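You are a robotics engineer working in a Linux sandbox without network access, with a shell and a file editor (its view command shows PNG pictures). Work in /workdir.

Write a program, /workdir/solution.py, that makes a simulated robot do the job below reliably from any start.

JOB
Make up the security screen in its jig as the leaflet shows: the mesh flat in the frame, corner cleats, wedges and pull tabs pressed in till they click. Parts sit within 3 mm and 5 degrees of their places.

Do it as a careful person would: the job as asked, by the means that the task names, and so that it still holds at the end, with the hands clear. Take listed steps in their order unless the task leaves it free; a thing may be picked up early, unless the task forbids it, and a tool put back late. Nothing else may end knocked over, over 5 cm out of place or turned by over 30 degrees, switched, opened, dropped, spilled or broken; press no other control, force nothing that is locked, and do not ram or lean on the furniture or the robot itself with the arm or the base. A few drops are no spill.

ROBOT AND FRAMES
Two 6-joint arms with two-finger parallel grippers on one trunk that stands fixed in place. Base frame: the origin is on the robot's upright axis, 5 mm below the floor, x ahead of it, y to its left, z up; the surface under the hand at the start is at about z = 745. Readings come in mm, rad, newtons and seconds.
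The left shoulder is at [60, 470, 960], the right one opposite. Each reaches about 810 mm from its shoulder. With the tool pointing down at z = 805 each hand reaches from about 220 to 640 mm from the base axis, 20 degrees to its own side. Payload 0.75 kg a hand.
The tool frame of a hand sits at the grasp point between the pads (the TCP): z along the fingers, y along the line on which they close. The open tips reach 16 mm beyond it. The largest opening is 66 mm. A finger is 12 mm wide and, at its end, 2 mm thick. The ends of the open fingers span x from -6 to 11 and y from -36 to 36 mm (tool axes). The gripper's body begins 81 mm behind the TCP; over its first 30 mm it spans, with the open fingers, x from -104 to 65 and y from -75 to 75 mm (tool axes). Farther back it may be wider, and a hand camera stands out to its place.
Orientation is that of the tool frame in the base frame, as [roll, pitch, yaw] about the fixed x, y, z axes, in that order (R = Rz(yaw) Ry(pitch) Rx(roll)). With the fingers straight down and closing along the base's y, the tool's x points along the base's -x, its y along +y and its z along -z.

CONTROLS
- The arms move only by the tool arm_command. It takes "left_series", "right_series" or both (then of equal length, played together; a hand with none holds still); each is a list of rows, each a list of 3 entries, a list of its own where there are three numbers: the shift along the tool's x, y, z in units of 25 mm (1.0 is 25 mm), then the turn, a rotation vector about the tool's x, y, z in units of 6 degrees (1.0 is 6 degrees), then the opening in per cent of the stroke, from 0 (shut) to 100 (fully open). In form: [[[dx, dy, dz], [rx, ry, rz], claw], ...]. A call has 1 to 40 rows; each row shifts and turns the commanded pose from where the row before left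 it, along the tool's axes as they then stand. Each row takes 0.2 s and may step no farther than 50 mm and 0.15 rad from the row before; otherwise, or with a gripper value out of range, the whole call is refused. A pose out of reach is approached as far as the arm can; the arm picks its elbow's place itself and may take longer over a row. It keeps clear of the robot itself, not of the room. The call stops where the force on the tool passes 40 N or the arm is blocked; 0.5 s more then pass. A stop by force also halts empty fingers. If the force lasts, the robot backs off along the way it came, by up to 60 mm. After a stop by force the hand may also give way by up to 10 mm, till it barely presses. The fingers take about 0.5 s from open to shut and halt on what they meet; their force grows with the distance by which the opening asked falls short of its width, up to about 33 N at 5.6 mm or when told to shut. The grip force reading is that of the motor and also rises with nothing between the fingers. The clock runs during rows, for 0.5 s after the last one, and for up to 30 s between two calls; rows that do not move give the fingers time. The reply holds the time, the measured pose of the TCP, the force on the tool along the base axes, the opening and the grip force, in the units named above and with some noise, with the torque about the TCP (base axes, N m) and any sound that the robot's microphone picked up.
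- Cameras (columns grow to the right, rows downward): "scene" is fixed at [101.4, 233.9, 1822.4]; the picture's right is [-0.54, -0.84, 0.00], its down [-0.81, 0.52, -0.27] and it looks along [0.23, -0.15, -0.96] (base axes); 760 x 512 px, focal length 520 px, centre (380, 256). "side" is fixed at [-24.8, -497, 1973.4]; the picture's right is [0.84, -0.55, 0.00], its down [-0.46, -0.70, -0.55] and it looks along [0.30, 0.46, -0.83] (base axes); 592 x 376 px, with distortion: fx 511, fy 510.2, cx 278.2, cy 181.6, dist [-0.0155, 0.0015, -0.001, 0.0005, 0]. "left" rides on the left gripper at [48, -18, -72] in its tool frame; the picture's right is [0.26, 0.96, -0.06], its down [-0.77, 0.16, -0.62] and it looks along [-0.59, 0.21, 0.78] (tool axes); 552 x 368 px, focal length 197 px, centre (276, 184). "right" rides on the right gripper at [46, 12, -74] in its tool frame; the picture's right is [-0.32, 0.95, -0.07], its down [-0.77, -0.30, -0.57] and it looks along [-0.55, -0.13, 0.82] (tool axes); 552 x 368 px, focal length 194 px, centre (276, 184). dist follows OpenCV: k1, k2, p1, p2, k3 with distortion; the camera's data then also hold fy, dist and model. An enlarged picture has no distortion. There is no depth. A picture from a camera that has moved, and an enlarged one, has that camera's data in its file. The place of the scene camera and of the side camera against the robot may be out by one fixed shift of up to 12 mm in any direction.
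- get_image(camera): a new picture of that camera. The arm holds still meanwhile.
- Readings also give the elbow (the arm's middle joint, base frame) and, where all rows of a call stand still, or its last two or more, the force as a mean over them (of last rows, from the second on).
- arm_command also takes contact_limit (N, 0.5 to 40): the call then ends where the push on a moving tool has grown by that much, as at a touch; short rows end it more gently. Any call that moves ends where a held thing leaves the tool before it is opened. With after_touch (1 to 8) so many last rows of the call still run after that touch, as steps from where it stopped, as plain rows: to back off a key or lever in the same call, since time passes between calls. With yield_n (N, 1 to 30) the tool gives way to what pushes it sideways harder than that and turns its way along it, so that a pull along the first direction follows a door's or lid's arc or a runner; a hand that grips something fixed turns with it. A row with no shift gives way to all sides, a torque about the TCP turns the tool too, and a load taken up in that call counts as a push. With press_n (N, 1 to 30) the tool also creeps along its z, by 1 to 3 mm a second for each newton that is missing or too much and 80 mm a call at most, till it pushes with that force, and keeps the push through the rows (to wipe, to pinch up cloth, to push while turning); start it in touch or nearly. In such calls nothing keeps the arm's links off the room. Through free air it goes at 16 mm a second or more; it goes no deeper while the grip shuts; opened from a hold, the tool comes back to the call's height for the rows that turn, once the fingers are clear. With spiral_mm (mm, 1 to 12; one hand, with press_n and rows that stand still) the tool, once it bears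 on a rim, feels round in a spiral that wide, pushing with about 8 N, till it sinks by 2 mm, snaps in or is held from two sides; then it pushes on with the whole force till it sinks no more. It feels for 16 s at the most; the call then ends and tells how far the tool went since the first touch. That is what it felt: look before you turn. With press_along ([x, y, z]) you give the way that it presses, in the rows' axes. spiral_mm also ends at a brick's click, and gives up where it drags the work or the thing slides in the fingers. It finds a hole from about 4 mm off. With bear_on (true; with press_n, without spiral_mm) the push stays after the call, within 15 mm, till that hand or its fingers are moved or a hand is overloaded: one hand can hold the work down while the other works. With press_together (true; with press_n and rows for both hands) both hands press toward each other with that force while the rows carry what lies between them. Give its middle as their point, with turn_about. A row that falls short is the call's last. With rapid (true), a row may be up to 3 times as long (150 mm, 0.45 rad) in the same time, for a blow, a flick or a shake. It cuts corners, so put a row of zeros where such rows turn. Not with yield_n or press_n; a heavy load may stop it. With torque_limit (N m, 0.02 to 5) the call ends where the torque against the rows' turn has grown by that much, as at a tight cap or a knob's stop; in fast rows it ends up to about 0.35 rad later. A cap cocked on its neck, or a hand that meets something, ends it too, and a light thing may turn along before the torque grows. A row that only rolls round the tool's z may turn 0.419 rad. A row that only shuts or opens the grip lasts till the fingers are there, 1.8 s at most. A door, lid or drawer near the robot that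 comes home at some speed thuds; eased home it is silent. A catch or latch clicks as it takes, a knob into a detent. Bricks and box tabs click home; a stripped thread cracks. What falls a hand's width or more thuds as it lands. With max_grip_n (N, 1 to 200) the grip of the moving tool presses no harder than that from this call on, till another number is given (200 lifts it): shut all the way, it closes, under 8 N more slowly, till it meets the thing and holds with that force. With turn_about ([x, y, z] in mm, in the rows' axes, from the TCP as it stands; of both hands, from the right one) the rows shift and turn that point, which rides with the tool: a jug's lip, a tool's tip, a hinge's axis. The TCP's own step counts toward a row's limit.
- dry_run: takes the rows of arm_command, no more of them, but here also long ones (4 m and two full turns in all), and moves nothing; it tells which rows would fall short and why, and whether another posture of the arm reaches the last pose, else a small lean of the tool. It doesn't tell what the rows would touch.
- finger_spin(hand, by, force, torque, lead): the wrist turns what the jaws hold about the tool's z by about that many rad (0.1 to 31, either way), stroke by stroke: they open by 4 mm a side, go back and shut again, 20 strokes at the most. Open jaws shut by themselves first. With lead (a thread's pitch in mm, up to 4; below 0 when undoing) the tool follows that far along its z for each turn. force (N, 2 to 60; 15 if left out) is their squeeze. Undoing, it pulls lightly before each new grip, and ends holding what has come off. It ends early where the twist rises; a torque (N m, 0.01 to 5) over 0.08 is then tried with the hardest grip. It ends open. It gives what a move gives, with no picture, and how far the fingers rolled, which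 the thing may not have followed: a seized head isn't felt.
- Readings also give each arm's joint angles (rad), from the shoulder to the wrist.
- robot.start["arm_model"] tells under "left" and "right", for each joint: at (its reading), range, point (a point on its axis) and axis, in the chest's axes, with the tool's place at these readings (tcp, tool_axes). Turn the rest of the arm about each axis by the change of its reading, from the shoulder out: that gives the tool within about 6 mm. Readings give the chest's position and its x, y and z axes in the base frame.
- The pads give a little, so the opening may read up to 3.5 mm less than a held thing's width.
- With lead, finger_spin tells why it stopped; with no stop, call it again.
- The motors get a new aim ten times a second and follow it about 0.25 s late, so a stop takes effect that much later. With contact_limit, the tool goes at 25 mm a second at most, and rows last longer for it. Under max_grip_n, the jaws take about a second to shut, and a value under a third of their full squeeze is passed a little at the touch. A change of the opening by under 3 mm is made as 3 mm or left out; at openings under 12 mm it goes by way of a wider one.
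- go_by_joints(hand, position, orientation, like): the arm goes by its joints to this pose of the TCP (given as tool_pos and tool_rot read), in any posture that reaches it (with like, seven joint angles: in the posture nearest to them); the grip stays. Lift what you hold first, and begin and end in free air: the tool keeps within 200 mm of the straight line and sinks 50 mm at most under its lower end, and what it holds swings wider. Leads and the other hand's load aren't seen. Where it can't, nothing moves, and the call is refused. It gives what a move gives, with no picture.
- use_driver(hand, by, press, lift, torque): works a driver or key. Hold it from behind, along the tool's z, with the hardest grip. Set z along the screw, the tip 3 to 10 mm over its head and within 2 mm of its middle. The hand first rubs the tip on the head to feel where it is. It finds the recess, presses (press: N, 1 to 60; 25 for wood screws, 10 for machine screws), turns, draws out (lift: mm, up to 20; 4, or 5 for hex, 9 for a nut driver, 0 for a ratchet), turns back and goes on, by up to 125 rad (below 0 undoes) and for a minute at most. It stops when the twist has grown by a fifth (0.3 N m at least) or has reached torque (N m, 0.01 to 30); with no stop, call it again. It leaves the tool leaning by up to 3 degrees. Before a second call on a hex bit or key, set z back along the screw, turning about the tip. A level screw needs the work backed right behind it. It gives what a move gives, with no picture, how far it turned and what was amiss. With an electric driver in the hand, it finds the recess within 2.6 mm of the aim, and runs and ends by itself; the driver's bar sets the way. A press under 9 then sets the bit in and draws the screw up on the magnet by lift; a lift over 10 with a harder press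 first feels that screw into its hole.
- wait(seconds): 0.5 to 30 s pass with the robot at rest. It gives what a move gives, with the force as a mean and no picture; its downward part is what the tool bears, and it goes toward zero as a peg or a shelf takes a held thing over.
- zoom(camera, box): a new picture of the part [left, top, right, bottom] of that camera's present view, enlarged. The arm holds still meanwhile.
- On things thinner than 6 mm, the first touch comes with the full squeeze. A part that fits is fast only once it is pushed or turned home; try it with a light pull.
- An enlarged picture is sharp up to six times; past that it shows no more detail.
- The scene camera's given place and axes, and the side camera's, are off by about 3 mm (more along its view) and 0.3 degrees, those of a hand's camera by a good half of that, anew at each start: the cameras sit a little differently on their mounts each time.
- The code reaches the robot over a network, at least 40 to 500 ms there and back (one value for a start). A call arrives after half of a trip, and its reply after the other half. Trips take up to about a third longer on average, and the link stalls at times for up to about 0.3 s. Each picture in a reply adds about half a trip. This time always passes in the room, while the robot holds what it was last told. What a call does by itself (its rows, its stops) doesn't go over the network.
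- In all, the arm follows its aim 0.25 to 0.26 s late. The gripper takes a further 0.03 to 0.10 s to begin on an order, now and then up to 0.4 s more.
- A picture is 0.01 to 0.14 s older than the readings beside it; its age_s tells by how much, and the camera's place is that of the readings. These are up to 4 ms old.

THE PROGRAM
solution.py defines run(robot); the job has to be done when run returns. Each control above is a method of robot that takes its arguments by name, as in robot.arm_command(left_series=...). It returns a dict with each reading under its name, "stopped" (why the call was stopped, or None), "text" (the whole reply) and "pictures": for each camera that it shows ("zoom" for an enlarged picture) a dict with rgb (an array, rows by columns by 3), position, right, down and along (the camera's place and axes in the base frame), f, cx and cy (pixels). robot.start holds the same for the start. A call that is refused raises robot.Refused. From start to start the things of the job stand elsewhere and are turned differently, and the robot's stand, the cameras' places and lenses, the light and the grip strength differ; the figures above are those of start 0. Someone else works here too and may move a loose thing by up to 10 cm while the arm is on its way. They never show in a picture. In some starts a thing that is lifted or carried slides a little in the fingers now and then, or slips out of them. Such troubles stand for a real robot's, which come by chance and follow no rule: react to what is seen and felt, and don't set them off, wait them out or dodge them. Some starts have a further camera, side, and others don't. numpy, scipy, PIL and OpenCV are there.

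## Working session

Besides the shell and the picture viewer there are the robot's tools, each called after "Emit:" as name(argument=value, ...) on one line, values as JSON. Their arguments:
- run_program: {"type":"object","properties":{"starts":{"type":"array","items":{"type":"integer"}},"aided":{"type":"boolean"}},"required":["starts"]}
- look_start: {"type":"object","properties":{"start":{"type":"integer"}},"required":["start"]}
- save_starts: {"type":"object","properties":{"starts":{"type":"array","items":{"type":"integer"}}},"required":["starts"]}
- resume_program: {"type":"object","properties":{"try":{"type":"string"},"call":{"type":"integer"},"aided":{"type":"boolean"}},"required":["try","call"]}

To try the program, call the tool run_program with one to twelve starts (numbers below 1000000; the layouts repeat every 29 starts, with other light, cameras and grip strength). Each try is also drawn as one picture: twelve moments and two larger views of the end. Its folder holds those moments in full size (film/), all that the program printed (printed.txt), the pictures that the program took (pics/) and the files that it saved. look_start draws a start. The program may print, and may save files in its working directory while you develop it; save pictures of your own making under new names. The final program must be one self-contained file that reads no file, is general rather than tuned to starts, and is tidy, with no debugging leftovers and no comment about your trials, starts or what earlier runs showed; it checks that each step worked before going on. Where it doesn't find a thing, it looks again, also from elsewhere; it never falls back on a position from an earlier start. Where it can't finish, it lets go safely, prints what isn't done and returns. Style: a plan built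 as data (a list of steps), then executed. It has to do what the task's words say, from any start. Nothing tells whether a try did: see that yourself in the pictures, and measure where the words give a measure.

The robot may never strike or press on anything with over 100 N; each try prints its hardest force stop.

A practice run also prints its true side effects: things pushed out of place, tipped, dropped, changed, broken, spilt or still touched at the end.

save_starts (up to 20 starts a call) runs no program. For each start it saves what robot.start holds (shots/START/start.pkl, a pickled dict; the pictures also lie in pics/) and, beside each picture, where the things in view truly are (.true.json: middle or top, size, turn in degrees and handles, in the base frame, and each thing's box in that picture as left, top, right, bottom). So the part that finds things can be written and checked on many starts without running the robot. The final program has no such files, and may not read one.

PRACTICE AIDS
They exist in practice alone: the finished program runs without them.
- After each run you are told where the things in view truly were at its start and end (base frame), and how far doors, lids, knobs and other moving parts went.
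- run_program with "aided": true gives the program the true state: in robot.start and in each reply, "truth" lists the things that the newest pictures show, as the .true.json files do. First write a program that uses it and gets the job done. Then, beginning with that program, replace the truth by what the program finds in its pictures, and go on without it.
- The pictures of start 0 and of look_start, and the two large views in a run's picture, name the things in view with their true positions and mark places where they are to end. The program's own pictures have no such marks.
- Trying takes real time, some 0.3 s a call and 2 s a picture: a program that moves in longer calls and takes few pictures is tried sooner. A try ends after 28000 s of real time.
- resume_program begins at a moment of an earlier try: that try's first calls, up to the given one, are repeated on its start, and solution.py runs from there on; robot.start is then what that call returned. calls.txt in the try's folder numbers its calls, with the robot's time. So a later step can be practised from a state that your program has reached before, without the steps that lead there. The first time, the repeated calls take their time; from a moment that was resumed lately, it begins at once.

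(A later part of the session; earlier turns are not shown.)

```bash
cd /workdir && cat src/h_work.py | head -c 29000
```

```text
# ---------------------------------------------------------------- the work

PADS = np.array([(x, y, 15.0) for x in (-25, 30) for y in (-15, 15)])
MOST_ROUNDS, MOST_KNOCKS, MOST_SEARCHES = 28, 5, 4
LIGHT_PUSH, FIRM_PUSH = 6.0, 30.0
NUDGES = [shift((k > 1) * 1.2 * turn(k * 137.5 * DEG * Z)[:3, 0]) for k in range(10)]


def nearest_alike(thing, seat):
    return min(alike(thing.kind, seat), key=lambda pose: stride(pose, thing.pose))


def misfit(thing, seat):
    """How far the thing's corners are from their places at most: sideways, and in height."""
    gaps = apart(thing.pose, nearest_alike(thing, seat), thing.kind.shape.corners)
    return gaps[:2].max(), gaps[2]


def leaning(thing, pose):
    """Whether the thing is a wedge that leans too much in this pose to be pressed in."""
    return 'wedge' in thing.kind.name and abs(pose[2, 1]) > np.sin(9 * DEG)


def best_face(sights, thing):
    """The pose of a wedge on the table: the one it has, unless it fits the picture much better on another face."""
    shape, yaw, trials = thing.kind.shape, heading(thing.pose), []
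    poses = [lying(shape, face, *thing.middle[:2], yaw, TABLE_HEIGHT) for face in rolled(0, 49, -49, 90, -90, 180)]
    own = max(poses, key=lambda pose: pose[2, :3] @ thing.pose[2, :3])
    for pose in poses:
        found = match(sights, [Body(shape, pose)], thing.middle, doubt_of((3, 4, 2), (2, 1, 1), turn(yaw * Z)))
        head_start = (pose is own) * (9 if own is poses[0] else 28)
        trials.append((found.score + 150 * found.share + head_start, thing.pose if pose is own else found.motion @ pose))
    return max(trials, key=lambda trial: trial[0])[1]


class Fitter:
    """Carries out the steps of the plan with whichever arm suits."""

    def __init__(self, robot):
        self.bench, self.arms = Bench(robot), [Arm(robot, side) for side in SHOULDERS]
        self.parked, self.calibrated = set(), set()
        self.step = self.move = self.nudges = None
        self.shunned, self.drifts, self.searched = [], {}, False
        self.margins = itertools.cycle((0, 7, -7))  # Jagged edges can look like wires, but not at every enlargement.

    # ---- getting about

    def park(self, arm):
        way = np.sign(SHOULDERS[arm.side][1])
        pose = shift(190, way * 660, 1030) @ turn(way * 0.9 * Z) @ DOWN
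        for _ in range(3 * (arm not in self.parked)):
            arm.stand_off()
            arm.anchor()
            arm.follow(*route(arm, pose, self.bench.bodies(arm.load)))
            if stride(arm.pose, pose) < 120:
                break
        self.parked.add(arm)

    def clear_view(self):
        for arm in self.arms:
            self.park(arm)

    def travel(self, arm, pose):
        for other in self.arms:
            if other is not arm:
                self.park(other)
        arm.adrift |= arm in self.parked  # A stop of the other arm resets this one's command as well.
        self.parked.discard(arm)
        arm.stand_off()
        arm.arrive(pose, route(arm, pose, self.bench.bodies(arm.load)))

    def nearest_arm(self, point):
        return min(self.arms, key=lambda arm: np.linalg.norm(point - SHOULDERS[arm.side]) + 60 * (arm in self.parked))

    # ---- looking

    def survey(self, anew):
        self.clear_view()
        if 'jig' not in self.bench.fixtures:
            self.bench.find_jig()
        self.bench.survey(self.step.kind, anew)

    def surroundings(self, arm, *but):
        if arm.load:
            arm.load.pose = arm.pose @ arm.load_in_tool
        return [arm.fingers, *self.bench.bodies(*but)]

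    def look(self, arm):
        """A picture from the hand, placed by the jig and the parts that are known to sit in it."""
        view, bench = arm.picture(), self.bench
        if np.linalg.norm((arm.pose - bench.jig)[:2, 3]) < 240:
            seated = [thing for thing in bench.things if thing.seated and thing.kind.name != 'mesh']
            landmarks = [bench.fixtures['jig'], *(thing.body for thing in seated)]
            others = [body for body in self.surroundings(arm, *seated) if body is not landmarks[0]]
            arm.calibration.learn(view, arm.camera, arm.pose[:3, 3], landmarks, others, least=0.4)
        return view

    def calibrate(self, arm):
        """Looks at the jig in several postures of the wrist."""
        if arm in self.calibrated:
            return
        x, y = self.bench.jig[:2, 3] - SHOULDERS[arm.side][:2]
        toward = shift(*SHOULDERS[arm.side][:2], self.bench.jig[2, 3]) @ turn(np.arctan2(y, x) * Z)
        near = min(np.hypot(x, y) - 60, 540)
        arm.opening = Arm.STROKE
        postures = ((-60, 0, 110, 20, 0, 0), (0, 50, 85, 25, 15, 60), (-20, -50, 80, 5, -15, -60),
                    (20, 0, 75, 30, -15, 10), (0, 0, 75, 0, 10, 120))
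        for out, aside, up, lean, roll, spin in postures:
            self.travel(arm, toward @ shift(near + out, aside, up) @ turn(DEG * np.array([roll, -lean, 0]))
                        @ turn(spin * DEG * Z) @ DOWN)
            arm.learn_fingers(self.look(arm))
        self.calibrated.add(arm)

    def refind(self, arm, thing):
        """Finds a loose thing with the hand's camera; on the dark frame, only few of its edges show."""
        view = self.bench.prepared(self.look(arm), thing.kind, thing.middle)
        least = (0.18 if self.bench.on_jig(thing.middle) else 0.35) * 0.75 ** self.bench.times_lost(thing)
        others, before = self.surroundings(arm, thing), thing.pose
        seek = functools.partial(arm.calibration.learn, view, arm.camera, thing.middle, [thing.body], others)
        widely = thing.doubt + doubt_of((4, 4, 5), (6, 3, 3), turn(heading(thing.pose) * Z))
        found = seek(thing.doubt, least) or seek(widely, least + 0.12)
        if not found or np.linalg.norm(apply(found.motion, thing.middle) - thing.middle) > 22:
            raise Lost(thing, 'is not where it was')
        thing.pose, thing.merit = found.motion @ thing.pose, max(thing.merit, 2 * found.share)
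        if 'wedge' in thing.kind.name and corners_of(thing.body)[:, 2].min() < TABLE_HEIGHT + 4:
            thing.pose = best_face([(view, others)], thing)
        if np.linalg.norm(rotvec(thing.pose @ inv(before))) > 20 * DEG:
            raise Trouble(f'the {thing.kind.name} lies otherwise than it seemed to')

    def inspect(self, arm, thing):
        """Goes to look at a thing from above."""
        self.calibrate(arm)
        arm.opening = Arm.STROKE
        self.travel(arm, viewpoint(arm, thing.middle, 60))
        self.refind(arm, thing)

    def search(self, kind):
        """The loose parts of a kind; unless the scene camera has made sure of one, the hands look for it."""
        bench = self.bench
        enough, self.searched = 0 if self.searched else SURE, True
        spots = [thing.middle for thing in bench.loose(kind.name) + bench.lost[-1:] + bench.of_kind('board')]
        spots += [bench.jig[:3, 3]] + [(x, y) for y in (500, 300, 100, -100, -300, -480) for x in (330, 540)]
        for x, y, *_ in spots:
            if any(thing.merit >= enough for thing in bench.loose(kind.name)):
                break
            point = np.array([x, y, TABLE_HEIGHT])
            arm = self.nearest_arm(point)
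            if hand_fits(viewpoint(arm, point, 140), 0, bench.bodies()):
                self.calibrate(arm)
                arm.opening = 0
                self.travel(arm, viewpoint(arm, point, 140))
                bench.find(Plan(self.look(arm), bench.beyond_table), kind.name)
        if not bench.loose(kind.name):
            bench.vain_searches[kind.name] += 1
            raise Trouble(f'no {kind.name} is to be found')
        return bench.loose(kind.name)

    def hard_to_see(self, thing):
        """Against the frame's many lines, the ends of a wedge can't be made out."""
        return 'wedge' in thing.kind.name and self.bench.on_jig(thing.middle)

    def watch_load(self, arm, play=1.0, roll=0.4):
        """Finds where the load sits in the fingers: about where it did, or slid some way along the pads."""
        view, thing = self.look(arm), arm.load
        sights, plain = [(view, self.surroundings(arm, thing))], not self.hard_to_see(thing)
        slide = play if plain else 0.1
        little = doubt_of((0.3 * slide, 0.1 * play, 0.3 * slide), (roll, 0.5 * slide, 0.15 * play), arm.pose)
        guesses = [(thing.pose, little, 7)] + plain * [(thing.pose, little + doubt_of((4, 0, 3), (1, 8, 0), arm.pose), 0)]
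        thing.pose = best_guess(sights, thing.kind.shape, apply(arm.pose, TIP - 4 * Z), guesses)[0]
        arm.load_in_tool = inv(arm.pose) @ thing.pose

    def show_load(self, move):
        """Looks at the load against the bare table."""
        arm = move.arm
        self.travel(arm, shift(40 * Z) @ put_aside(self.bench, move).goal @ inv(arm.load_in_tool))
        self.watch_load(arm, 4.0, 3.0)

    def review(self, arm, thing, seat):
        """Takes a part to be in its seat, unless the picture speaks against that; tells whether the part shows."""
        guesses = [(nearest_alike(thing, seat), doubt_of(0.7, (0.5, 0.2, 0.2), seat), 11),
                   (thing.pose, doubt_of(2.0, (2.5, 1.5, 1.5), seat), 0)]
        sights = [(self.look(arm), self.surroundings(arm, thing))]
        pose, share = best_guess(sights, thing.kind.shape, thing.middle, guesses)
        thing.pose = pose if share > 0.35 else guesses[0][0]
        return share > 0.35

    def watch_sheet(self, thing):
        self.clear_view()
        pose = self.bench.mesh_on_frame(next(self.margins))
        if pose is None:
            raise Lost(thing, 'is not to be seen on the frame')
        thing.pose = pose

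    # ---- handling

    def pick(self, move):
        _, arm, thing, grip, *_ = move
        self.calibrate(arm)
        arm.opening, up = grip.opening, along_pads(thing.pose @ grip.pose)
        scoop = 4 * (Z - up[2] * up)  # Of a rolled hand, the lower finger is to touch first.
        self.travel(arm, shift((grip.depth + 28) * up) @ thing.pose @ grip.pose)
        for _ in range(2):
            self.refind(arm, thing)
            arm.check_reach(thing.pose @ grip.pose, 3.0)
            arm.settle(shift((grip.depth + 5) * up + scoop) @ thing.pose @ grip.pose, PADS, (1.2, 1.2, 2.0))
        arm.sink((arm.tip - scoop - apply(thing.pose @ grip.pose, TIP))[2] + grip.dig, up)
        arm.grip(0)
        if not -3.5 < arm.width - grip.width < 2:
            self.shunned.append(grip.pose)
            raise Lost(thing, 'was missed by the fingers')
        offset = twist_between(inv(grip.pose), inv(arm.pose) @ thing.pose, TIP) * (1, 0, 1, 1, 1, 0)
        arm.lift(thing, twisted(inv(grip.pose), offset, TIP), arm.width)
        # Once lifted, a part turns flat to the pads, except for a wedge that they hold across its corners.
        side = max(np.vstack([arm.load_in_tool[:3, :3].T * way for way in SIDES]), key=lambda axis: axis[1])
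        wedged = 'wedge' in thing.kind.name and arm.width > grip.width - 0.35
        if side[1] > 0.9 and (not wedged or self.bench.in_board(thing.kind, thing.pose)):
            arm.load_in_tool, side, wedged = turn(np.cross(side, Y), TIP - 3 * Z) @ arm.load_in_tool, Y, False
        self.watch_load(arm, 4.0, 1 + 20 * abs(side[2]))
        if wedged and move.manner == 'seat' and len(self.shunned) < 4:
            raise Trouble(f'the {thing.kind.name} sits askew in the fingers')

    def bring(self, move, height, slack=1.0):
        """Holds the load at this height exactly above its goal."""
        _, arm, thing, *_ = move
        self.travel(arm, shift((height + 18) * Z) @ attitude(move) @ inv(arm.load_in_tool))
        self.watch_load(arm)
        for attempt in range(8):
            place, tolerance = shift(height * Z) @ attitude(move), slack * 1.12 ** attempt * np.array([0.5, 0.5, 1.4])
            arm.settle(place @ inv(arm.load_in_tool), apply(arm.load_in_tool, thing.kind.shape.corners), tolerance)
            self.watch_load(arm)
            if (apart(thing.pose, place, thing.kind.shape.corners) < 1.5 * tolerance).all():
                return
        raise Trouble(f'the {thing.kind.name} does not come to rest above its place')

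    def lower(self, move, beyond=0.0):
        """Lowers the load till it is at its goal where the fingers hold it."""
        arm = move.arm
        arm.sink((arm.tip - apply(move.goal @ inv(arm.load_in_tool), TIP))[2] + beyond)

    def enter(self, move, nudge):
        """Lowers the load into the mouth of its seat, allowing for how the arm has drifted in doing so before.

        A short bar is slid in from outside till it drops behind the stops.  A wedge goes in with the end nearer to
        the fingers first, and is slid till that end butts on its neighbour.
        """
        arm, way = move.arm, SIDES[int(apply(move.grip.pose, TIP)[0] > 0)]
        entry = np.multiply(self.step.entry, (way, 1, 1))
        aimed = move._replace(goal=shift(-self.drifts[arm]) @ move.goal @ nudge @ shift(entry))
        self.bring(aimed, self.step.height)
        above = arm.tip
        self.lower(aimed)
        self.drifts[arm] = 0.3 * self.drifts[arm] + np.clip(arm.tip - above, -3, 3) * (0.6, 0.6, 0)
        for beyond in (0, 0.35, 0.7) if any(entry) else ():
            pose = attitude(move) @ nudge @ shift(-beyond * entry * (1, 1, 0)) @ inv(arm.load_in_tool)
            arm.drag(pose, *((0.0, 16.0) if self.step.clicks and not beyond else (LIGHT_PUSH, 8.0)))
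            if arm.clicks if self.step.clicks else (arm.tip - apply(pose, TIP))[2] < 2:
                break

    def push_in(self, move, aim):
        """Presses the load into its seat, firmly only if it has entered; tells whether it is about as low as the aim."""
        _, arm, thing, grip, *_ = move
        for force in (LIGHT_PUSH, FIRM_PUSH):
            arm.press(force)
            thing.clicked = self.step.clicks and arm.clicks > 0
            if thing.clicked:
                return True
            self.watch_load(arm, 2.0, 2.0)
            rises = (apply(thing.pose, thing.kind.shape.corners) - apply(aim, thing.kind.shape.corners))[:, 2]
            height = min(max(rises.mean(), rises.max() - 3.5), (arm.tip - apply(aim @ grip.pose, TIP))[2] + 4.5)
            if height > 6.6 or not self.step.clicks or leaning(thing, aim):
                break
        return height < 4.5

    def stand_up(self, move):
        """Lets go of a wedge that leans in the mouth of its groove, and tips it upright with the lower finger."""
        _, arm, thing, _, goal, _ = move
        arm.load, lean = None, thing.pose[:3, 2] * (1, 1, 0)
        arm.grip(arm.width + 3.5)
        arm.glide(-3 * unit(lean) - 9 * lean, 3.0)
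        thing.pose = shift(4 * Z) @ goal

    def set_down(self, move):
        _, arm, thing, _, goal, _ = move
        shape = thing.kind.shape
        self.bring(move, 6.0, 3.0)
        self.lower(move, 0.8)
        arm.release()
        face = min(thing.kind.faces, key=lambda face: np.linalg.norm((face - goal)[2, :3]))
        floor = corners_of(Body(shape, goal))[:, 2].min()
        thing.pose = lying(shape, face, *thing.middle[:2], heading(thing.pose), floor)
        thing.doubt = doubt_of((2.5, 2.5, 0.7), (2, 1, 3), turn(heading(thing.pose) * Z))

    def touch(self, arm, thing, grip):
        """Sets the fingertips down at the thing; gives how much higher than planned they come to rest."""
        self.calibrate(arm)
        arm.opening, pose = grip.opening, thing.pose @ grip.pose
        self.travel(arm, shift((grip.depth + 25) * Z) @ pose)
        self.look(arm)
        arm.settle(shift((grip.depth + 8) * Z) @ pose, PADS, (1.2, 1.2, 2.0))
        arm.sink((arm.tip - apply(pose, TIP))[2] + grip.dig)
        return (arm.tip - apply(pose, TIP))[2]

    def look_anew_for(self, thing):
        self.bench.things.remove(thing)
        self.survey(anew=False)

    # ---- the manners of a move

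    def relay(self, move):
        self.pick(move)
        self.set_down(move)

    def tumble(self, move):
        """Sets a wedge down on an edge and tips it over onto its next face."""
        _, arm, thing, _, goal, _ = move
        self.pick(move)
        self.bring(move, 6.0, 3.0)
        self.lower(move, 0.8)
        arm.load, way = None, np.cross(Z, goal[:3, 0])
        arm.drag(shift(4 * way) @ arm.pose, 1.5 * LIGHT_PUSH)
        arm.grip(arm.width + 3.5)
        arm.glide(18 * way, 3.0)
        arm.release()
        self.look_anew_for(thing)

    def rescue(self, move):
        """Takes a part as it happens to lie, and lays it where it is plain to see."""
        _, arm, thing, grip, goal, _ = move
        seen = copy.copy(thing)
        if not self.bench.on_jig(thing.middle):
            with contextlib.suppress(Trouble):
                self.inspect(arm, seen)
        thing.pose = shift(seen.middle - thing.middle) @ thing.pose
        self.touch(arm, thing, grip)
        arm.grip(0)
        if arm.width < 4:
            raise Lost(thing, 'was missed by the fingers')
        arm.lift(thing, inv(arm.pose) @ thing.pose, 7.0)
        self.travel(arm, shift(22 * Z) @ goal @ grip.pose)
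        self.lower(move)
        arm.grip(grip.opening)
        arm.release()
        self.look_anew_for(thing)

    def haul(self, move):
        _, arm, thing, grip, goal, _ = move
        self.touch(arm, thing, grip)
        start = arm.pose
        arm.drag(goal @ inv(thing.pose) @ start, LIGHT_PUSH)
        twist = twist_between(start, arm.pose, apply(start, TIP)) * (1, 1, 0, 0, 0, 1)
        thing.pose, way = twisted(thing.pose, twist, apply(start, TIP)), np.linalg.norm(twist[:3])
        thing.doubt = doubt_of((1.5 + way / 8, 1.5 + way / 8, 0.7), (1, 1, 1 + way / 12))
        arm.rise()

    def seat(self, move):
        _, arm, thing, _, goal, _ = move
        self.pick(move)
        arm.clicks = 0
        for nudge in itertools.islice(self.nudges, 5):
            if self.hard_to_see(thing):
                self.show_load(move)
            aim = attitude(move)
            self.enter(move, nudge)
            if self.push_in(move, aim):
                break
            arm.glide(15 * Z)
        else:
            raise Trouble(f'the {thing.kind.name} does not go in')
        if leaning(thing, aim) and not thing.clicked:
            self.stand_up(move)
        arm.release()
        thing.doubt = doubt_of(1.5, (2, 1.5, 1.5), thing.pose)
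        if not (thing.clicked or self.review(arm, thing, goal) or self.step.clicks):
            raise Lost(thing, 'is not where it was put')

    def spread(self, move):
        """Takes the mesh by its faces and lays it on the frame, far edge first."""
        _, arm, thing, grip, goal, _ = move
        self.inspect(arm, thing)
        thing.doubt, arm.opening = doubt_of(1.0, 0.7), grip.opening
        outside, under, *tilting = sheet_path(thing.body, grip, False)
        self.travel(arm, outside)
        arm.settle(outside, PADS, (2.0, 2.0, 2.0))
        self.look(arm)
        arm.glide((under - arm.pose)[:3, 3])
        in_tool = inv(grip.pose) @ shift((apply(under, TIP) - arm.tip) * (1, 1, 0) @ thing.pose[:3, :3])
        arm.grip(GAPES[0])
        arm.sweep(tilting, GAPES[1:])
        arm.grip(0)
        arm.lift(thing, in_tool, grip.width)
        self.look(arm)
        outside, *tilting = sheet_path(Body(thing.kind.shape, goal), grip._replace(pose=inv(arm.load_in_tool)), True)
        self.travel(arm, shift(25 * Z) @ tilting[-1])
        self.look(arm)
        arm.settle(shift(15 * Z) @ tilting[-1], apply(arm.load_in_tool, thing.kind.shape.corners), (1.5, 1.5, 3.0))
        arm.glide((tilting[-1] - arm.pose)[2, 3] * Z)
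        arm.load = None
        arm.grip(GAPES[-1])
        arm.sweep(tilting[-2::-1], GAPES[-2::-1])
        self.look(arm)
        arm.glide((outside - tilting[0])[:3, 3])
        arm.glide(30 * Z, 9.0)
        thing.pose, thing.doubt = shift(1.3 * Z) @ goal, doubt_of((5, 5, 1), (1, 1, 3))

    # ---- finishing a part that has been put in

    def press_home(self, thing, seat):
        """Presses on the part where it stands highest, till it sits; tells whether it does."""
        spots = top_spots(thing.kind)
        for attempt in range(4):
            aside, high = misfit(thing, seat)
            heard = any(arm.clicks for arm in self.arms)
            if thing.clicked or aside < 2.5 and high < 2.5 and (heard or not self.step.clicks):
                return True
            if attempt == 3 or aside > 4 or high > 6:
                break
            weighted = [(*spot, cost - apply(thing.pose, spot)[2] / 2) for *spot, cost in spots]
            hold = next(holds(self.arms, [thing.pose], touches(weighted), self.bench.bodies(thing)), None)
            if not hold:
                break
            self.touch(hold.arm, thing, hold.grip)
            thing.clicked = hold.arm.press(FIRM_PUSH + 3 * attempt if self.step.clicks else 2 * LIGHT_PUSH)
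            pressed = apply(hold.grip.pose, TIP)
            felt = (hold.arm.tip - apply(seat, pressed))[2] > -4
            hold.arm.rise()
            spots = [(*spot, cost + 3 * (np.linalg.norm(spot - pressed) < 10)) for *spot, cost in spots]
            if not (thing.clicked or self.review(hold.arm, thing, seat) or felt):
                raise Lost(thing, 'is not where it was put')
        return False

    def ease_in(self, thing, seat):
        """Slides the mesh on the frame till it drops into its recess; tells whether it has."""
        if not self.bench.on_jig(thing.middle):
            return False
        fits, aside, ahead = 0, np.inf, 1
        for _ in range(8):
            # A mesh that is caught on the rim by a hair seems to fit, too; a further push takes it in.
            # One that stays a single wire out however it is pushed has had its wires miscounted.
            self.watch_sheet(thing)
            goal = nearest_alike(thing, seat)
            before, aside = aside, misfit(thing, goal)[0]
            fits = fits + 1 if aside < 1.4 else (fits + 0.35) * (aside < 1.4 + WIRE_PITCH)
            if fits >= 2:
                return True
            way = np.clip((inv(thing.pose) @ goal)[:3, 3], -0.5, 0.5) * (2, 2, 0)
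            ahead = -2 if ahead > 0 and aside > max(before - 1, 3) else 1  # A leading edge that catches is relieved.
            spots = [(*spot, cost - ahead * (spot @ way) / 60) for *spot, cost in top_spots(thing.kind)]
            hold = next(holds(self.arms, [thing.pose], touches(spots, 45), self.bench.bodies(thing)), None)
            if not hold:
                break
            twist = twist_between(thing.pose, goal @ shift(1.5 * way)) * (1, 1, 0, 0, 0, 1)
            self.haul(Move(0, hold.arm, thing, hold.grip, twisted(thing.pose, twist), 'haul'))
        raise Trouble('the mesh does not drop into its recess')

    # ---- the steps

    def advance(self):
        """Does the next thing that the step needs; tells whether the step is done."""
        bench, step = self.bench, self.step
        seat = bench.jig @ shift((bench.scale - 1) * step.place[:3, 3]) @ step.place
        things = self.search(bench.kinds[step.kind])
        things = [thing for thing in things if bench.on_jig(thing.middle)] or things
        things = [thing for thing in things if thing.merit >= SURE] or things
        for thing in things:
            if step.finish(self, thing, seat):
                thing.pose, thing.seated = nearest_alike(thing, seat), True
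                return True
        self.move = step.choose(bench, self.arms, things, seat, self.shunned)
        if not self.move:
            self.inspect(self.nearest_arm(things[0].middle), things[0])
            raise Trouble(f'no hand can take the {step.kind} as it lies')
        if self.move.manner == 'haul':
            self.inspect(self.move.arm, self.move.thing)
        getattr(self, self.move.manner)(self.move)
        return False

    def free_hands(self):
        """Lays down what the hands hold, and lifts them clear."""
        for arm in set(self.arms) - self.parked:
            with contextlib.suppress(Trouble):
                if arm.load:
                    arm.glide(20 * Z)
                    self.set_down(put_aside(self.bench, self.move))
            if arm.load:
                corners = corners_of(Body(arm.load.kind.shape, arm.pose @ arm.load_in_tool))
                arm.sink(max((corners[:, 2] - self.bench.floor_under(corners, arm.load)).min(), 1))
                self.bench.lose(arm.load)
            arm.release()

    def carry_out(self, step):
        """Works at the step till it has been checked as done; after trouble, it begins again with a new look."""
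        self.step, self.move, self.shunned, self.nudges = step, None, [], itertools.cycle(NUDGES)
        self.drifts, self.searched, troubled = dict.fromkeys(self.arms, np.zeros(3)), False, False
        for arm in self.arms:
            arm.clicks = arm.knocks = 0
        for rounds in range(MOST_ROUNDS):
            try:
                if troubled:
                    self.free_hands()
                if troubled or not rounds:
                    self.survey(anew=not rounds)
                troubled = False
                if self.advance():
                    return
            except Trouble as trouble:
                print(f'{step.title}: {trouble}')
                troubled = True
                if isinstance(trouble, Lost):
                    self.bench.lose(trouble.thing)
                if self.move:
                    self.shunned.append(self.move.grip.pose)
            if sum(arm.knocks for arm in self.arms) >= MOST_KNOCKS:
                raise Trouble('the arms keep meeting something')
            if self.bench.vain_searches[step.kind] >= MOST_SEARCHES:
                break
        raise Trouble('it has not worked after many attempts')


# ---------------------------------------------------------------- the plan

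# place: in the jig's frame; entry: the offset from it at which the part is lowered, from this height, to be slid home.
Step = namedtuple('Step', 'title kind place clicks choose finish height entry',
                  defaults=(False, part_move, Fitter.press_home, 13.0, (0, 0, 0)))
NEAR, RIGHT, FAR, LEFT = range(4)


def frame_side(side, inward=0.0, up=0.0, along=0.0):
    """A pose on one side of the frame, in the jig's frame."""
    half, reach = (FRAME_LONG, FRAME_SHORT)[::SIDES[side % 2]]
    return turn(side * np.pi / 2 * Z) @ shift(along * half, inward - reach, up)


PLAN = [
    Step('far long bar', 'long bar', frame_side(FAR)),
    Step('near long bar', 'long bar', frame_side(NEAR)),
    Step('left short bar', 'short bar', frame_side(LEFT), entry=(0, -4, 6)),
    Step('right short bar', 'short bar', frame_side(RIGHT), entry=(0, -4, 6)),
    Step('far left cleat', 'cleat', frame_side(LEFT, 0, 6.2, -1), clicks=True),
    Step('far right cleat', 'cleat', frame_side(FAR, 0, 6.2, -1), clicks=True),
    Step('near right cleat', 'cleat', frame_side(RIGHT, 0, 6.2, -1), clicks=True),
    Step('near left cleat', 'cleat', frame_side(NEAR, 0, 6.2, -1), clicks=True),
    Step('mesh', 'mesh', shift(BAR_LEDGE * Z), choose=sheet_move, finish=Fitter.ease_in),
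    Step('far long wedge', 'long wedge', frame_side(FAR, 24.1, 7), clicks=True, entry=(4.5, 0, 4)),
    Step('near long wedge', 'long wedge', frame_side(NEAR, 24.1, 7), clicks=True, entry=(4.5, 0, 4)),
    Step('right short wedge', 'short wedge', frame_side(RIGHT, 24.1, 7), clicks=True, entry=(4.5, 0, 4)),
    Step('left short wedge', 'short wedge', frame_side(LEFT, 24.1, 7), clicks=True, entry=(4.5, 0, 4)),
    Step('left pull tab', 'tab', frame_side(LEFT, 8.6, 6.2), clicks=True, height=20.0),
    Step('right pull tab', 'tab', frame_side(RIGHT, 8.6, 6.2), clicks=True, height=20.0),
]


def run(robot):
    fitter, done = Fitter(robot), 0
    try:
        for step in PLAN:
            fitter.carry_out(step)
            done += 1
    except (Trouble, robot.Refused) as trouble:
        print(f'Giving up: {trouble}.')
    with contextlib.suppress(Trouble, robot.Refused):
        fitter.free_hands()
        fitter.clear_view()
    print('Not done: ' + ', '.join(step.title for step in PLAN[done:]) if PLAN[done:] else 'The screen is made up.')
```

```bash
cd /workdir && cat src/f_arm.py && cat src/e_kin.py
```

```text
# ---------------------------------------------------------------- moving an arm

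def stride(first, second):
    """The length of a step between two tool poses; a turn counts like the arc of a 330 mm lever."""
    twist = twist_between(first, second)
    return max(np.linalg.norm(twist[:3]), 330 * np.linalg.norm(twist[3:]))


def along_pads(pose):
    """The steepest way up that keeps the pads of a tool in this pose in their planes."""
    return unit(Z - pose[2, 1] * pose[:3, 1])


class Arm:
    """One arm with its gripper and camera.  Poses are the tool's true ones, on the scene camera's map.

    Friction makes each joint trail its command by a lag that depends on the way it last moved; the lags are
    learnt as the arm goes and added to the commands.  The joints are springs, so a force is a further offset.
    """
    STROKE, READING_SIGNS = 65.9, {'left': (-1, 1, 1, -1, 1, -1), 'right': 1}
    FAST, BRISK, SLOW = 36.0, 15.0, 5.0
    HOOK = np.array([14, 26, 24, 24, 24, 26]) / 1000
    LAG_LIMIT = np.array([25, 55, 55, 60, 45, 35]) / 1000
    STIFFNESS = np.array([100, 260, 200, 25, 100, 18]) * 1000.0

    def __init__(self, robot, side):
        self.robot, self.side = robot, side
        self.joints = self.width = self.force = self.hemmed = None
        self.clicks, self.knocks, self.adrift = 0, 0, True
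        self.note(robot.start)
        self.aim, self.opening = chain(side, self.joints)[0], self.STROKE
        self.calibration = Calibration(side, inv(self.aim) @ View(robot.start['pictures'][side]).told)
        self.lags = np.array([[-5, -30, -13, -2, -3, -5], [5, -5, -2, 2, 3, 5]]) / 1000
        self.ways = np.zeros(6)
        self.load = self.load_in_tool = self.load_width = None

    def note(self, reply):
        """Takes in the readings; gives the reason if the robot stopped."""
        pose = shift(reply[f'{self.side}_tool_pos'])
        pose[:3, :3] = Rotation.from_euler('xyz', reply[f'{self.side}_tool_rot']).as_matrix()
        self.joints, self.width = joints_of(self.side, pose), reply[f'{self.side}_grip_width']
        self.force = reply[f'{self.side}_force']
        self.clicks += bool(re.search('heard.*(snap|click)', reply['text']))
        self.adrift |= 'out of reach' in reply['text']
        self.hemmed = "the robot's body" in reply['text']
        return reply['stopped']

    @property
    def pose(self):
        return self.calibration.tool(self.joints)

    @property
    def tip(self):
        return apply(self.pose, TIP)

    @property
    def fingers(self):
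        return Body(finger_shape(round(2 * self.width) / 2), self.pose)

    def joints_for(self, pose):
        return np.clip(self.calibration.joints(pose), JOINT_LOW, JOINT_HIGH)

    def check_reach(self, pose, tolerance):
        if stride(self.calibration.tool(self.joints_for(pose)), pose) > tolerance:
            raise Trouble(f'the {self.side} arm does not reach that far')

    def give(self, force):
        """The offsets of the joints' commands that make the fingertips push with this force."""
        pose, rates = chain(self.side, self.joints)
        return rates.T @ np.r_[force, np.cross(pose[:3, :3] @ TIP, force)] / self.STIFFNESS

    def lose_aim(self):
        self.aim, self.adrift = chain(self.side, self.joints + self.lags.mean(0))[0], True

    def anchor(self):
        """Restates the commanded pose, which a stop leaves unknown.  The tool has to be in free air."""
        if self.adrift:
            self.lose_aim()
            angles = Rotation.from_matrix(self.aim[:3, :3]).as_euler('xyz')
            posture = np.insert(self.joints * self.READING_SIGNS[self.side], 2, 0)
            with contextlib.suppress(self.robot.Refused):
                self.adrift = bool(self.note(self.robot.go_by_joints(
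                    hand=self.side, position=self.aim[:3, 3].tolist(), orientation=angles.tolist(), like=posture.tolist())))

    def send(self, aims, touching=False):
        """Commands these poses in turn; tells whether all went through.  Only an intended touch may stop them."""
        rows, claw = [], float(np.clip(100 * self.opening / self.STROKE, 0, 100))
        for aim in aims:
            count = int(stride(self.aim, aim) / 48) + 1
            for step in [twist_between(self.aim, aim) / count] * count:
                row, self.aim = inv(self.aim) @ twisted(self.aim, step), twisted(self.aim, step)
                rows.append([(row[:3, 3] / 25).tolist(), (rotvec(row) / (6 * DEG)).tolist(), claw])
        for first in range(0, len(rows), 40):
            stop = self.note(self.robot.arm_command(**{f'{self.side}_series': rows[first:first + 40]})) or ''
            if stop:
                self.lose_aim()
            if self.load and ('left the tool' in stop or self.width < max(self.load_width - 4, 0.3)):
                thing, self.load = self.load, None
                raise Lost(thing, 'slipped out of the fingers')
            if stop and not touching and 'left the tool' not in stop:
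                self.knocks += 1
                raise Trouble(f'the {self.side} arm was {stop.split(";")[0]}')
            if stop:
                return False
        return True

    def follow(self, *legs, force=np.zeros(3), touching=False):
        """Goes straight in joint space along legs of (joints, mm a row)."""
        start, aims, give = self.joints, [], self.give(force)
        for end, pace in legs:
            poses = [chain(self.side, joints)[0] for joints in np.linspace(start, end, 5)]
            count = max(1, round(4 * max(map(stride, poses, poses[1:])) / pace))
            for joints in np.linspace(start, end, count + 1)[1:]:
                self.ways = np.clip(self.ways + (end - start) / count / 0.0015, -1, 1)
                lag = self.lags.mean(0) + self.ways * (self.lags[1] - self.lags[0]) / 2
                aims.append(chain(self.side, joints + lag + give)[0])
            start = end
        return self.send(aims, touching)

    def arrive(self, pose, legs=()):
        """Comes down on the pose through free air with every joint on the move, and learns the lags from it."""
        goal = self.joints_for(pose)
        back = self.joints_for(shift(14 * Z) @ pose) - goal
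        rising = (back < 0.004).astype(int)
        hook = goal + (1 - 2 * rising) * np.maximum(np.abs(back), self.HOOK)
        self.anchor()
        self.follow(*legs, (hook, self.BRISK), (hook, self.BRISK), (goal, 9.0))
        miss = goal - self.joints
        if np.abs(miss).max() > 0.08 or self.force[2] > 11:
            self.knocks, self.adrift = self.knocks + 1, True
            raise Trouble(f'the {self.side} arm did not get where it was sent')
        if not self.adrift:
            change = np.clip(miss, -0.015, 0.015) * np.where(rising == [[0], [1]], 0.6, 0.2)
            self.lags = np.clip(self.lags + change, -self.LAG_LIMIT, self.LAG_LIMIT)
            self.adrift = (np.abs(self.lags) == self.LAG_LIMIT).any()

    def settle(self, pose, points, tolerance):
        """Repeats the arrival until these points of the tool frame lie within the tolerance, which widens."""
        self.check_reach(pose, 8.0)
        for attempt in range(16):
            if (apart(self.pose, pose, points) < np.multiply(tolerance, 1.14 ** attempt)).all():
                return
            self.arrive(pose)
        raise Trouble(f'the {self.side} arm does not come to rest where it should')

    def glide(self, step, pace=SLOW):
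        """Shifts the tool in a straight line; it may touch things on the way."""
        count = int(np.linalg.norm(step) / 25) + 1
        legs = [(self.joints_for(shift(step * (k + 1) / count) @ self.pose), pace) for k in range(count)]
        return self.follow(*legs, touching=True)

    def stand_off(self):
        """Gets the hand away from the robot's plinth, where most moves would be held back."""
        for step in ((12, 0, 3), (15, 0, 12), (20, 0, 20)):
            if plinth_room(self.side, self.joints[None])[0] < 1 or self.hemmed:
                self.glide(np.array(step))

    def rise(self):
        self.glide(32 * along_pads(self.pose), 8.0)

    def sink(self, depth, up=Z):
        """Lowers the fingertips by this much, or till they bear lightly on something."""
        height = self.tip[2] - depth
        going = self.glide(-depth * up / up[2])
        for _ in range(2):
            if going and self.tip[2] > height + 1.0 and self.force[2] < 9:
                going = self.send([shift(max(height - self.tip[2], -2.5) * Z) @ self.aim], touching=True)

    def press(self, most):
        """Bears down ever harder, up to about this force or till something clicks, and lets off again."""
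        start, give, clicks, tip = joints_of(self.side, self.aim), self.give(-Z), self.clicks, self.tip
        for force in np.linspace(0, most, int(np.ceil(most / 6)) + 1)[1:]:
            if not self.send([chain(self.side, start + (force - less) * give)[0] for less in (2.5, 0)], touching=True):
                return self.clicks > clicks
            if self.clicks > clicks or np.linalg.norm(self.tip - tip) > 9:
                break
        self.send([chain(self.side, start + share * force * give)[0] for share in (0.6, 0.3, 0)], touching=True)
        return self.clicks > clicks

    def drag(self, pose, load, most=8.0):
        """Takes the tool to the pose while it bears on something, pulling as much as friction asks, up to the most."""
        goal, pull = apply(pose, TIP), np.zeros(3)
        way = unit((goal - self.tip) * (1, 1, 0))
        for _ in range(10 + int(np.linalg.norm(goal - self.tip) / 8)):
            tip, left = self.tip, twist_between(self.pose, pose, self.tip) * (1, 1, 0, 1, 1, 1)
            step = left * min(1, 15 / max(np.linalg.norm(left[:3]), 1))
            joints = self.joints_for(twisted(self.pose, step, tip))
            if not self.follow((joints, self.SLOW), force=pull - load * Z, touching=True):
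                return
            short = (tip + step[:3] - self.tip) * (1, 1, 0)
            pull += unit(short) * min(0.5 + 0.2 * np.linalg.norm(short), 1.5) * most / 8
            if (goal - self.tip) @ way < 0.4 or np.linalg.norm(pull) > most or abs(goal - self.tip)[2] > 9:
                break
        self.follow((self.joints, self.SLOW), force=-load * Z, touching=True)

    def grip(self, opening):
        self.opening = opening
        self.send([self.aim] * 2)

    def lift(self, thing, in_tool, width):
        self.load, self.load_in_tool, self.load_width = thing, in_tool, width
        thing.merit, thing.unclear, thing.handled = max(thing.merit, SURE), False, True
        self.glide(35 * Z, 9.0)

    def release(self):
        """Eases off, opens the fingers and lifts them clear."""
        if self.load:
            self.load.pose, self.load = self.pose @ self.load_in_tool, None
        self.opening = max(self.width + 8, 21 * (self.width > 3))
        self.follow(*[(self.joints, self.SLOW)] * 2, touching=True)
        self.rise()

    def sweep(self, poses, openings):
        for pose, self.opening in zip(poses, openings):
            self.follow((self.joints_for(pose), 9.0))

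    def picture(self):
        view = View(self.robot.get_image(camera=self.side)['pictures'][self.side])
        self.joints = joints_of(self.side, view.told @ inv(self.calibration.mount))
        view.pose = self.camera(self.calibration.values)
        self.calibration.wander(self.pose[:3, 3])
        return view

    def camera(self, values):
        return self.calibration.camera(self.joints, values)

    def learn_fingers(self, view):
        """Finds the camera's place on the gripper from how it sees the fingers."""
        tips, roots = (Body(finger_shape(self.width, FINGER_SECTIONS[k:k + 2]), np.eye(4)) for k in (0, 1))
        self.calibration.learn(view, self.calibration.camera_in_tool, TIP, [tips], [roots], doubt_of(0.5, 0.2))


# ---------------------------------------------------------------- kinematics

UPPER_ARM, CRANK, FOREARM, HAND = 305.85, 0.196, 300.0, 199.75
JOINT_LOW = np.array([-2.9, -1.7, 0.25, -2.9, 0.2, -2.9])
JOINT_HIGH = np.array([2.9, 1.168, 2.64, 2.9, 2.09, 2.9])
DOWN = np.diag([-1.0, 1, -1, 1])
PLINTH_CORNER = (160, 590, 819)
HAND_BALLS = np.array([(x, side * y, z, radius) for side in SIDES for x, y, z, radius in (
    (1, 38, -41, 49), (4, 35, -86, 62), (9, 22, -90, 68), (-103, 19, -117, 35), (0, 0, -160, 65))])


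def chain(side, joints):
    """The tool pose, and the twist about the tool's origin that each joint makes."""
    pose, origins, axes = shift(SHOULDERS[side]), [], []
    angles = joints + np.array([0, CRANK, -CRANK, 0, 0, 0])
    for angle, axis, length in zip(angles, (Z, Y, Y, Z, Y, Z), (0, UPPER_ARM, FOREARM, 0, 0, HAND)):
        origins.append(pose[:3, 3])
        axes.append(pose[:3, :3] @ axis)
        pose = pose @ turn(angle * axis) @ shift(length * Z)
    return pose, np.c_[np.cross(axes, pose[:3, 3] - origins), axes].T


def joints_of(side, poses):
    """The joint angles for one or many tool poses; the elbow is straight where they are out of reach."""
    wrist = poses[..., :3, 3] - HAND * poses[..., :3, 2] - SHOULDERS[side]
    x, y, z = np.moveaxis(wrist, -1, 0)
    cosine = (x * x + y * y + z * z - UPPER_ARM ** 2 - FOREARM ** 2) / (2 * UPPER_ARM * FOREARM)
    waist, bend = np.arctan2(y, x), np.arccos(np.clip(cosine, -1, 1))
    lean = np.arctan2(np.hypot(x, y), z) - np.arctan2(FOREARM * np.sin(bend), UPPER_ARM + FOREARM * np.cos(bend))
    forearm = Rotation.from_euler('ZY', np.stack([waist, lean + bend], -1)).as_matrix()
    hand = np.swapaxes(forearm, -1, -2) @ poses[..., :3, :3]
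    return np.stack([waist, lean - CRANK, bend + CRANK, np.arctan2(hand[..., 1, 2], hand[..., 0, 2]),
                     np.arccos(np.clip(hand[..., 2, 2], -1, 1)), np.arctan2(hand[..., 2, 1], -hand[..., 2, 0])], -1)


def plinth_room(side, joints):
    """How far the hand is from where the robot would hold it back from its plinth, for many sets of joint angles."""
    waist, shoulder, elbow = joints.T[:3]
    upper, fore = (Rotation.from_euler('ZY', np.c_[waist, shoulder + bend]) for bend in (CRANK, elbow))
    wrist = SHOULDERS[side] + upper.apply(UPPER_ARM * Z) + fore.apply(FOREARM * Z)
    hand = fore.as_matrix() @ Rotation.from_euler('ZYZ', joints[:, 3:]).as_matrix()
    centres = wrist[:, None] + (HAND_BALLS[:, :3] + HAND * Z) @ hand.transpose(0, 2, 1)
    return (np.linalg.norm(np.maximum(np.abs(centres) - PLINTH_CORNER, 0), axis=2) - HAND_BALLS[:, 3]).min(1)


class Calibration:
    """Where the tool and its camera truly are for given joint readings; it learns from each picture."""
    OFFSETS, SAG, BASE, SCALE, CAMERA = slice(0, 6), slice(6, 10), slice(10, 16), 16, slice(17, 23)
    DOUBTS = np.r_[0.012, 0.012, 0.012, 0.04, 0.04, 0.05, 0.005, 0.005, 0.012, 0.005,
                   [8.0] * 3, [0.005] * 3, 0.006, [1.6] * 3, [0.003] * 3]
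    ANCHOR = np.array([480.0, 0.0, 760.0])

    def __init__(self, side, mount):
        self.side, self.mount = side, mount
        self.values, self.covariance = np.zeros_like(self.DOUBTS), np.diag(self.DOUBTS ** 2)
        self.last_place = self.ANCHOR

    def errors(self, joints, values):
        """True joint angles less their readings."""
        _, shoulder, elbow, roll, pitch, _ = np.moveaxis(joints, -1, 0)
        fore = np.sin(shoulder + elbow)
        loads = (np.sin(shoulder + CRANK), fore, -fore * np.sin(roll) * np.sin(pitch),
                 fore * np.cos(roll) * np.cos(pitch) + np.cos(shoulder + elbow) * np.sin(pitch))
        errors = np.zeros_like(joints) + values[self.OFFSETS]
        errors[..., 1:5] += np.stack(loads, -1) * values[self.SAG]
        return errors

    def base(self, values):
        return twisted(np.eye(4), values[self.BASE], self.ANCHOR)

    def in_world(self, pose, values):
        return self.base(values) @ shift((pose[:3, 3] - self.ANCHOR) * values[self.SCALE]) @ pose

    def tool(self, joints):
        return self.in_world(chain(self.side, joints + self.errors(joints, self.values))[0], self.values)

    def camera_in_tool(self, values):
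        return twisted(self.mount, values[self.CAMERA])

    def camera(self, joints, values):
        tool = chain(self.side, joints + self.errors(joints, values))[0]
        return self.in_world(tool @ self.camera_in_tool(values), values)

    def joints(self, poses):
        """The readings at which the tool truly has these poses."""
        poses = inv(self.base(self.values)) @ poses
        poses[..., :3, 3] = self.ANCHOR + (poses[..., :3, 3] - self.ANCHOR) / (1 + self.values[self.SCALE])
        true = joints_of(self.side, poses)
        return true - self.errors(true - self.values[self.OFFSETS], self.values)

    def rates(self, camera, pivot):
        """The twist of a camera pose, given as a function of the values, for a change of each value."""
        pose, steps = camera(self.values), np.diag(self.DOUBTS * 0.01)
        return np.array([twist_between(pose, camera(self.values + step), pivot) / step.sum() for step in steps]).T

    def wander(self, place):
        """The scene camera's map is not quite true to scale, so it holds less well far from the last look."""
        self.covariance[self.BASE, self.BASE] += doubt_of(0.003 * np.linalg.norm(place - self.last_place), 0)
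        self.last_place = place

    def learn(self, view, camera, pivot, landmarks, others, play=doubt_of(0.25, 0.08), least=0.45):
        """Corrects the values and the view's pose by where the landmarks show, given the play that they have.

        The match that is returned holds the motion that remains for the landmarks; it is None if they don't show.
        """
        rates = self.rates(camera, pivot)
        doubt = 2 * rates @ self.covariance @ rates.T + play + doubt_of(0.7, 0.25)
        before = view.pose = camera(self.values)
        found = match([(view, others)], landmarks, pivot, doubt)
        if found.share < least or found.count < 15:
            return None
        seen = -twist_between(np.eye(4), found.motion, pivot)
        damping = np.linalg.inv(np.eye(6) + 0.2 * found.information @ play) * 0.2
        pull = damping @ (found.information + np.linalg.inv(doubt)) @ seen
        self.covariance = np.linalg.inv(np.linalg.inv(self.covariance) + rates.T @ damping @ found.information @ rates)
        self.values = self.values + self.covariance @ rates.T @ pull
        view.pose = camera(self.values)
        return found._replace(motion=view.pose @ inv(before) @ found.motion)
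```

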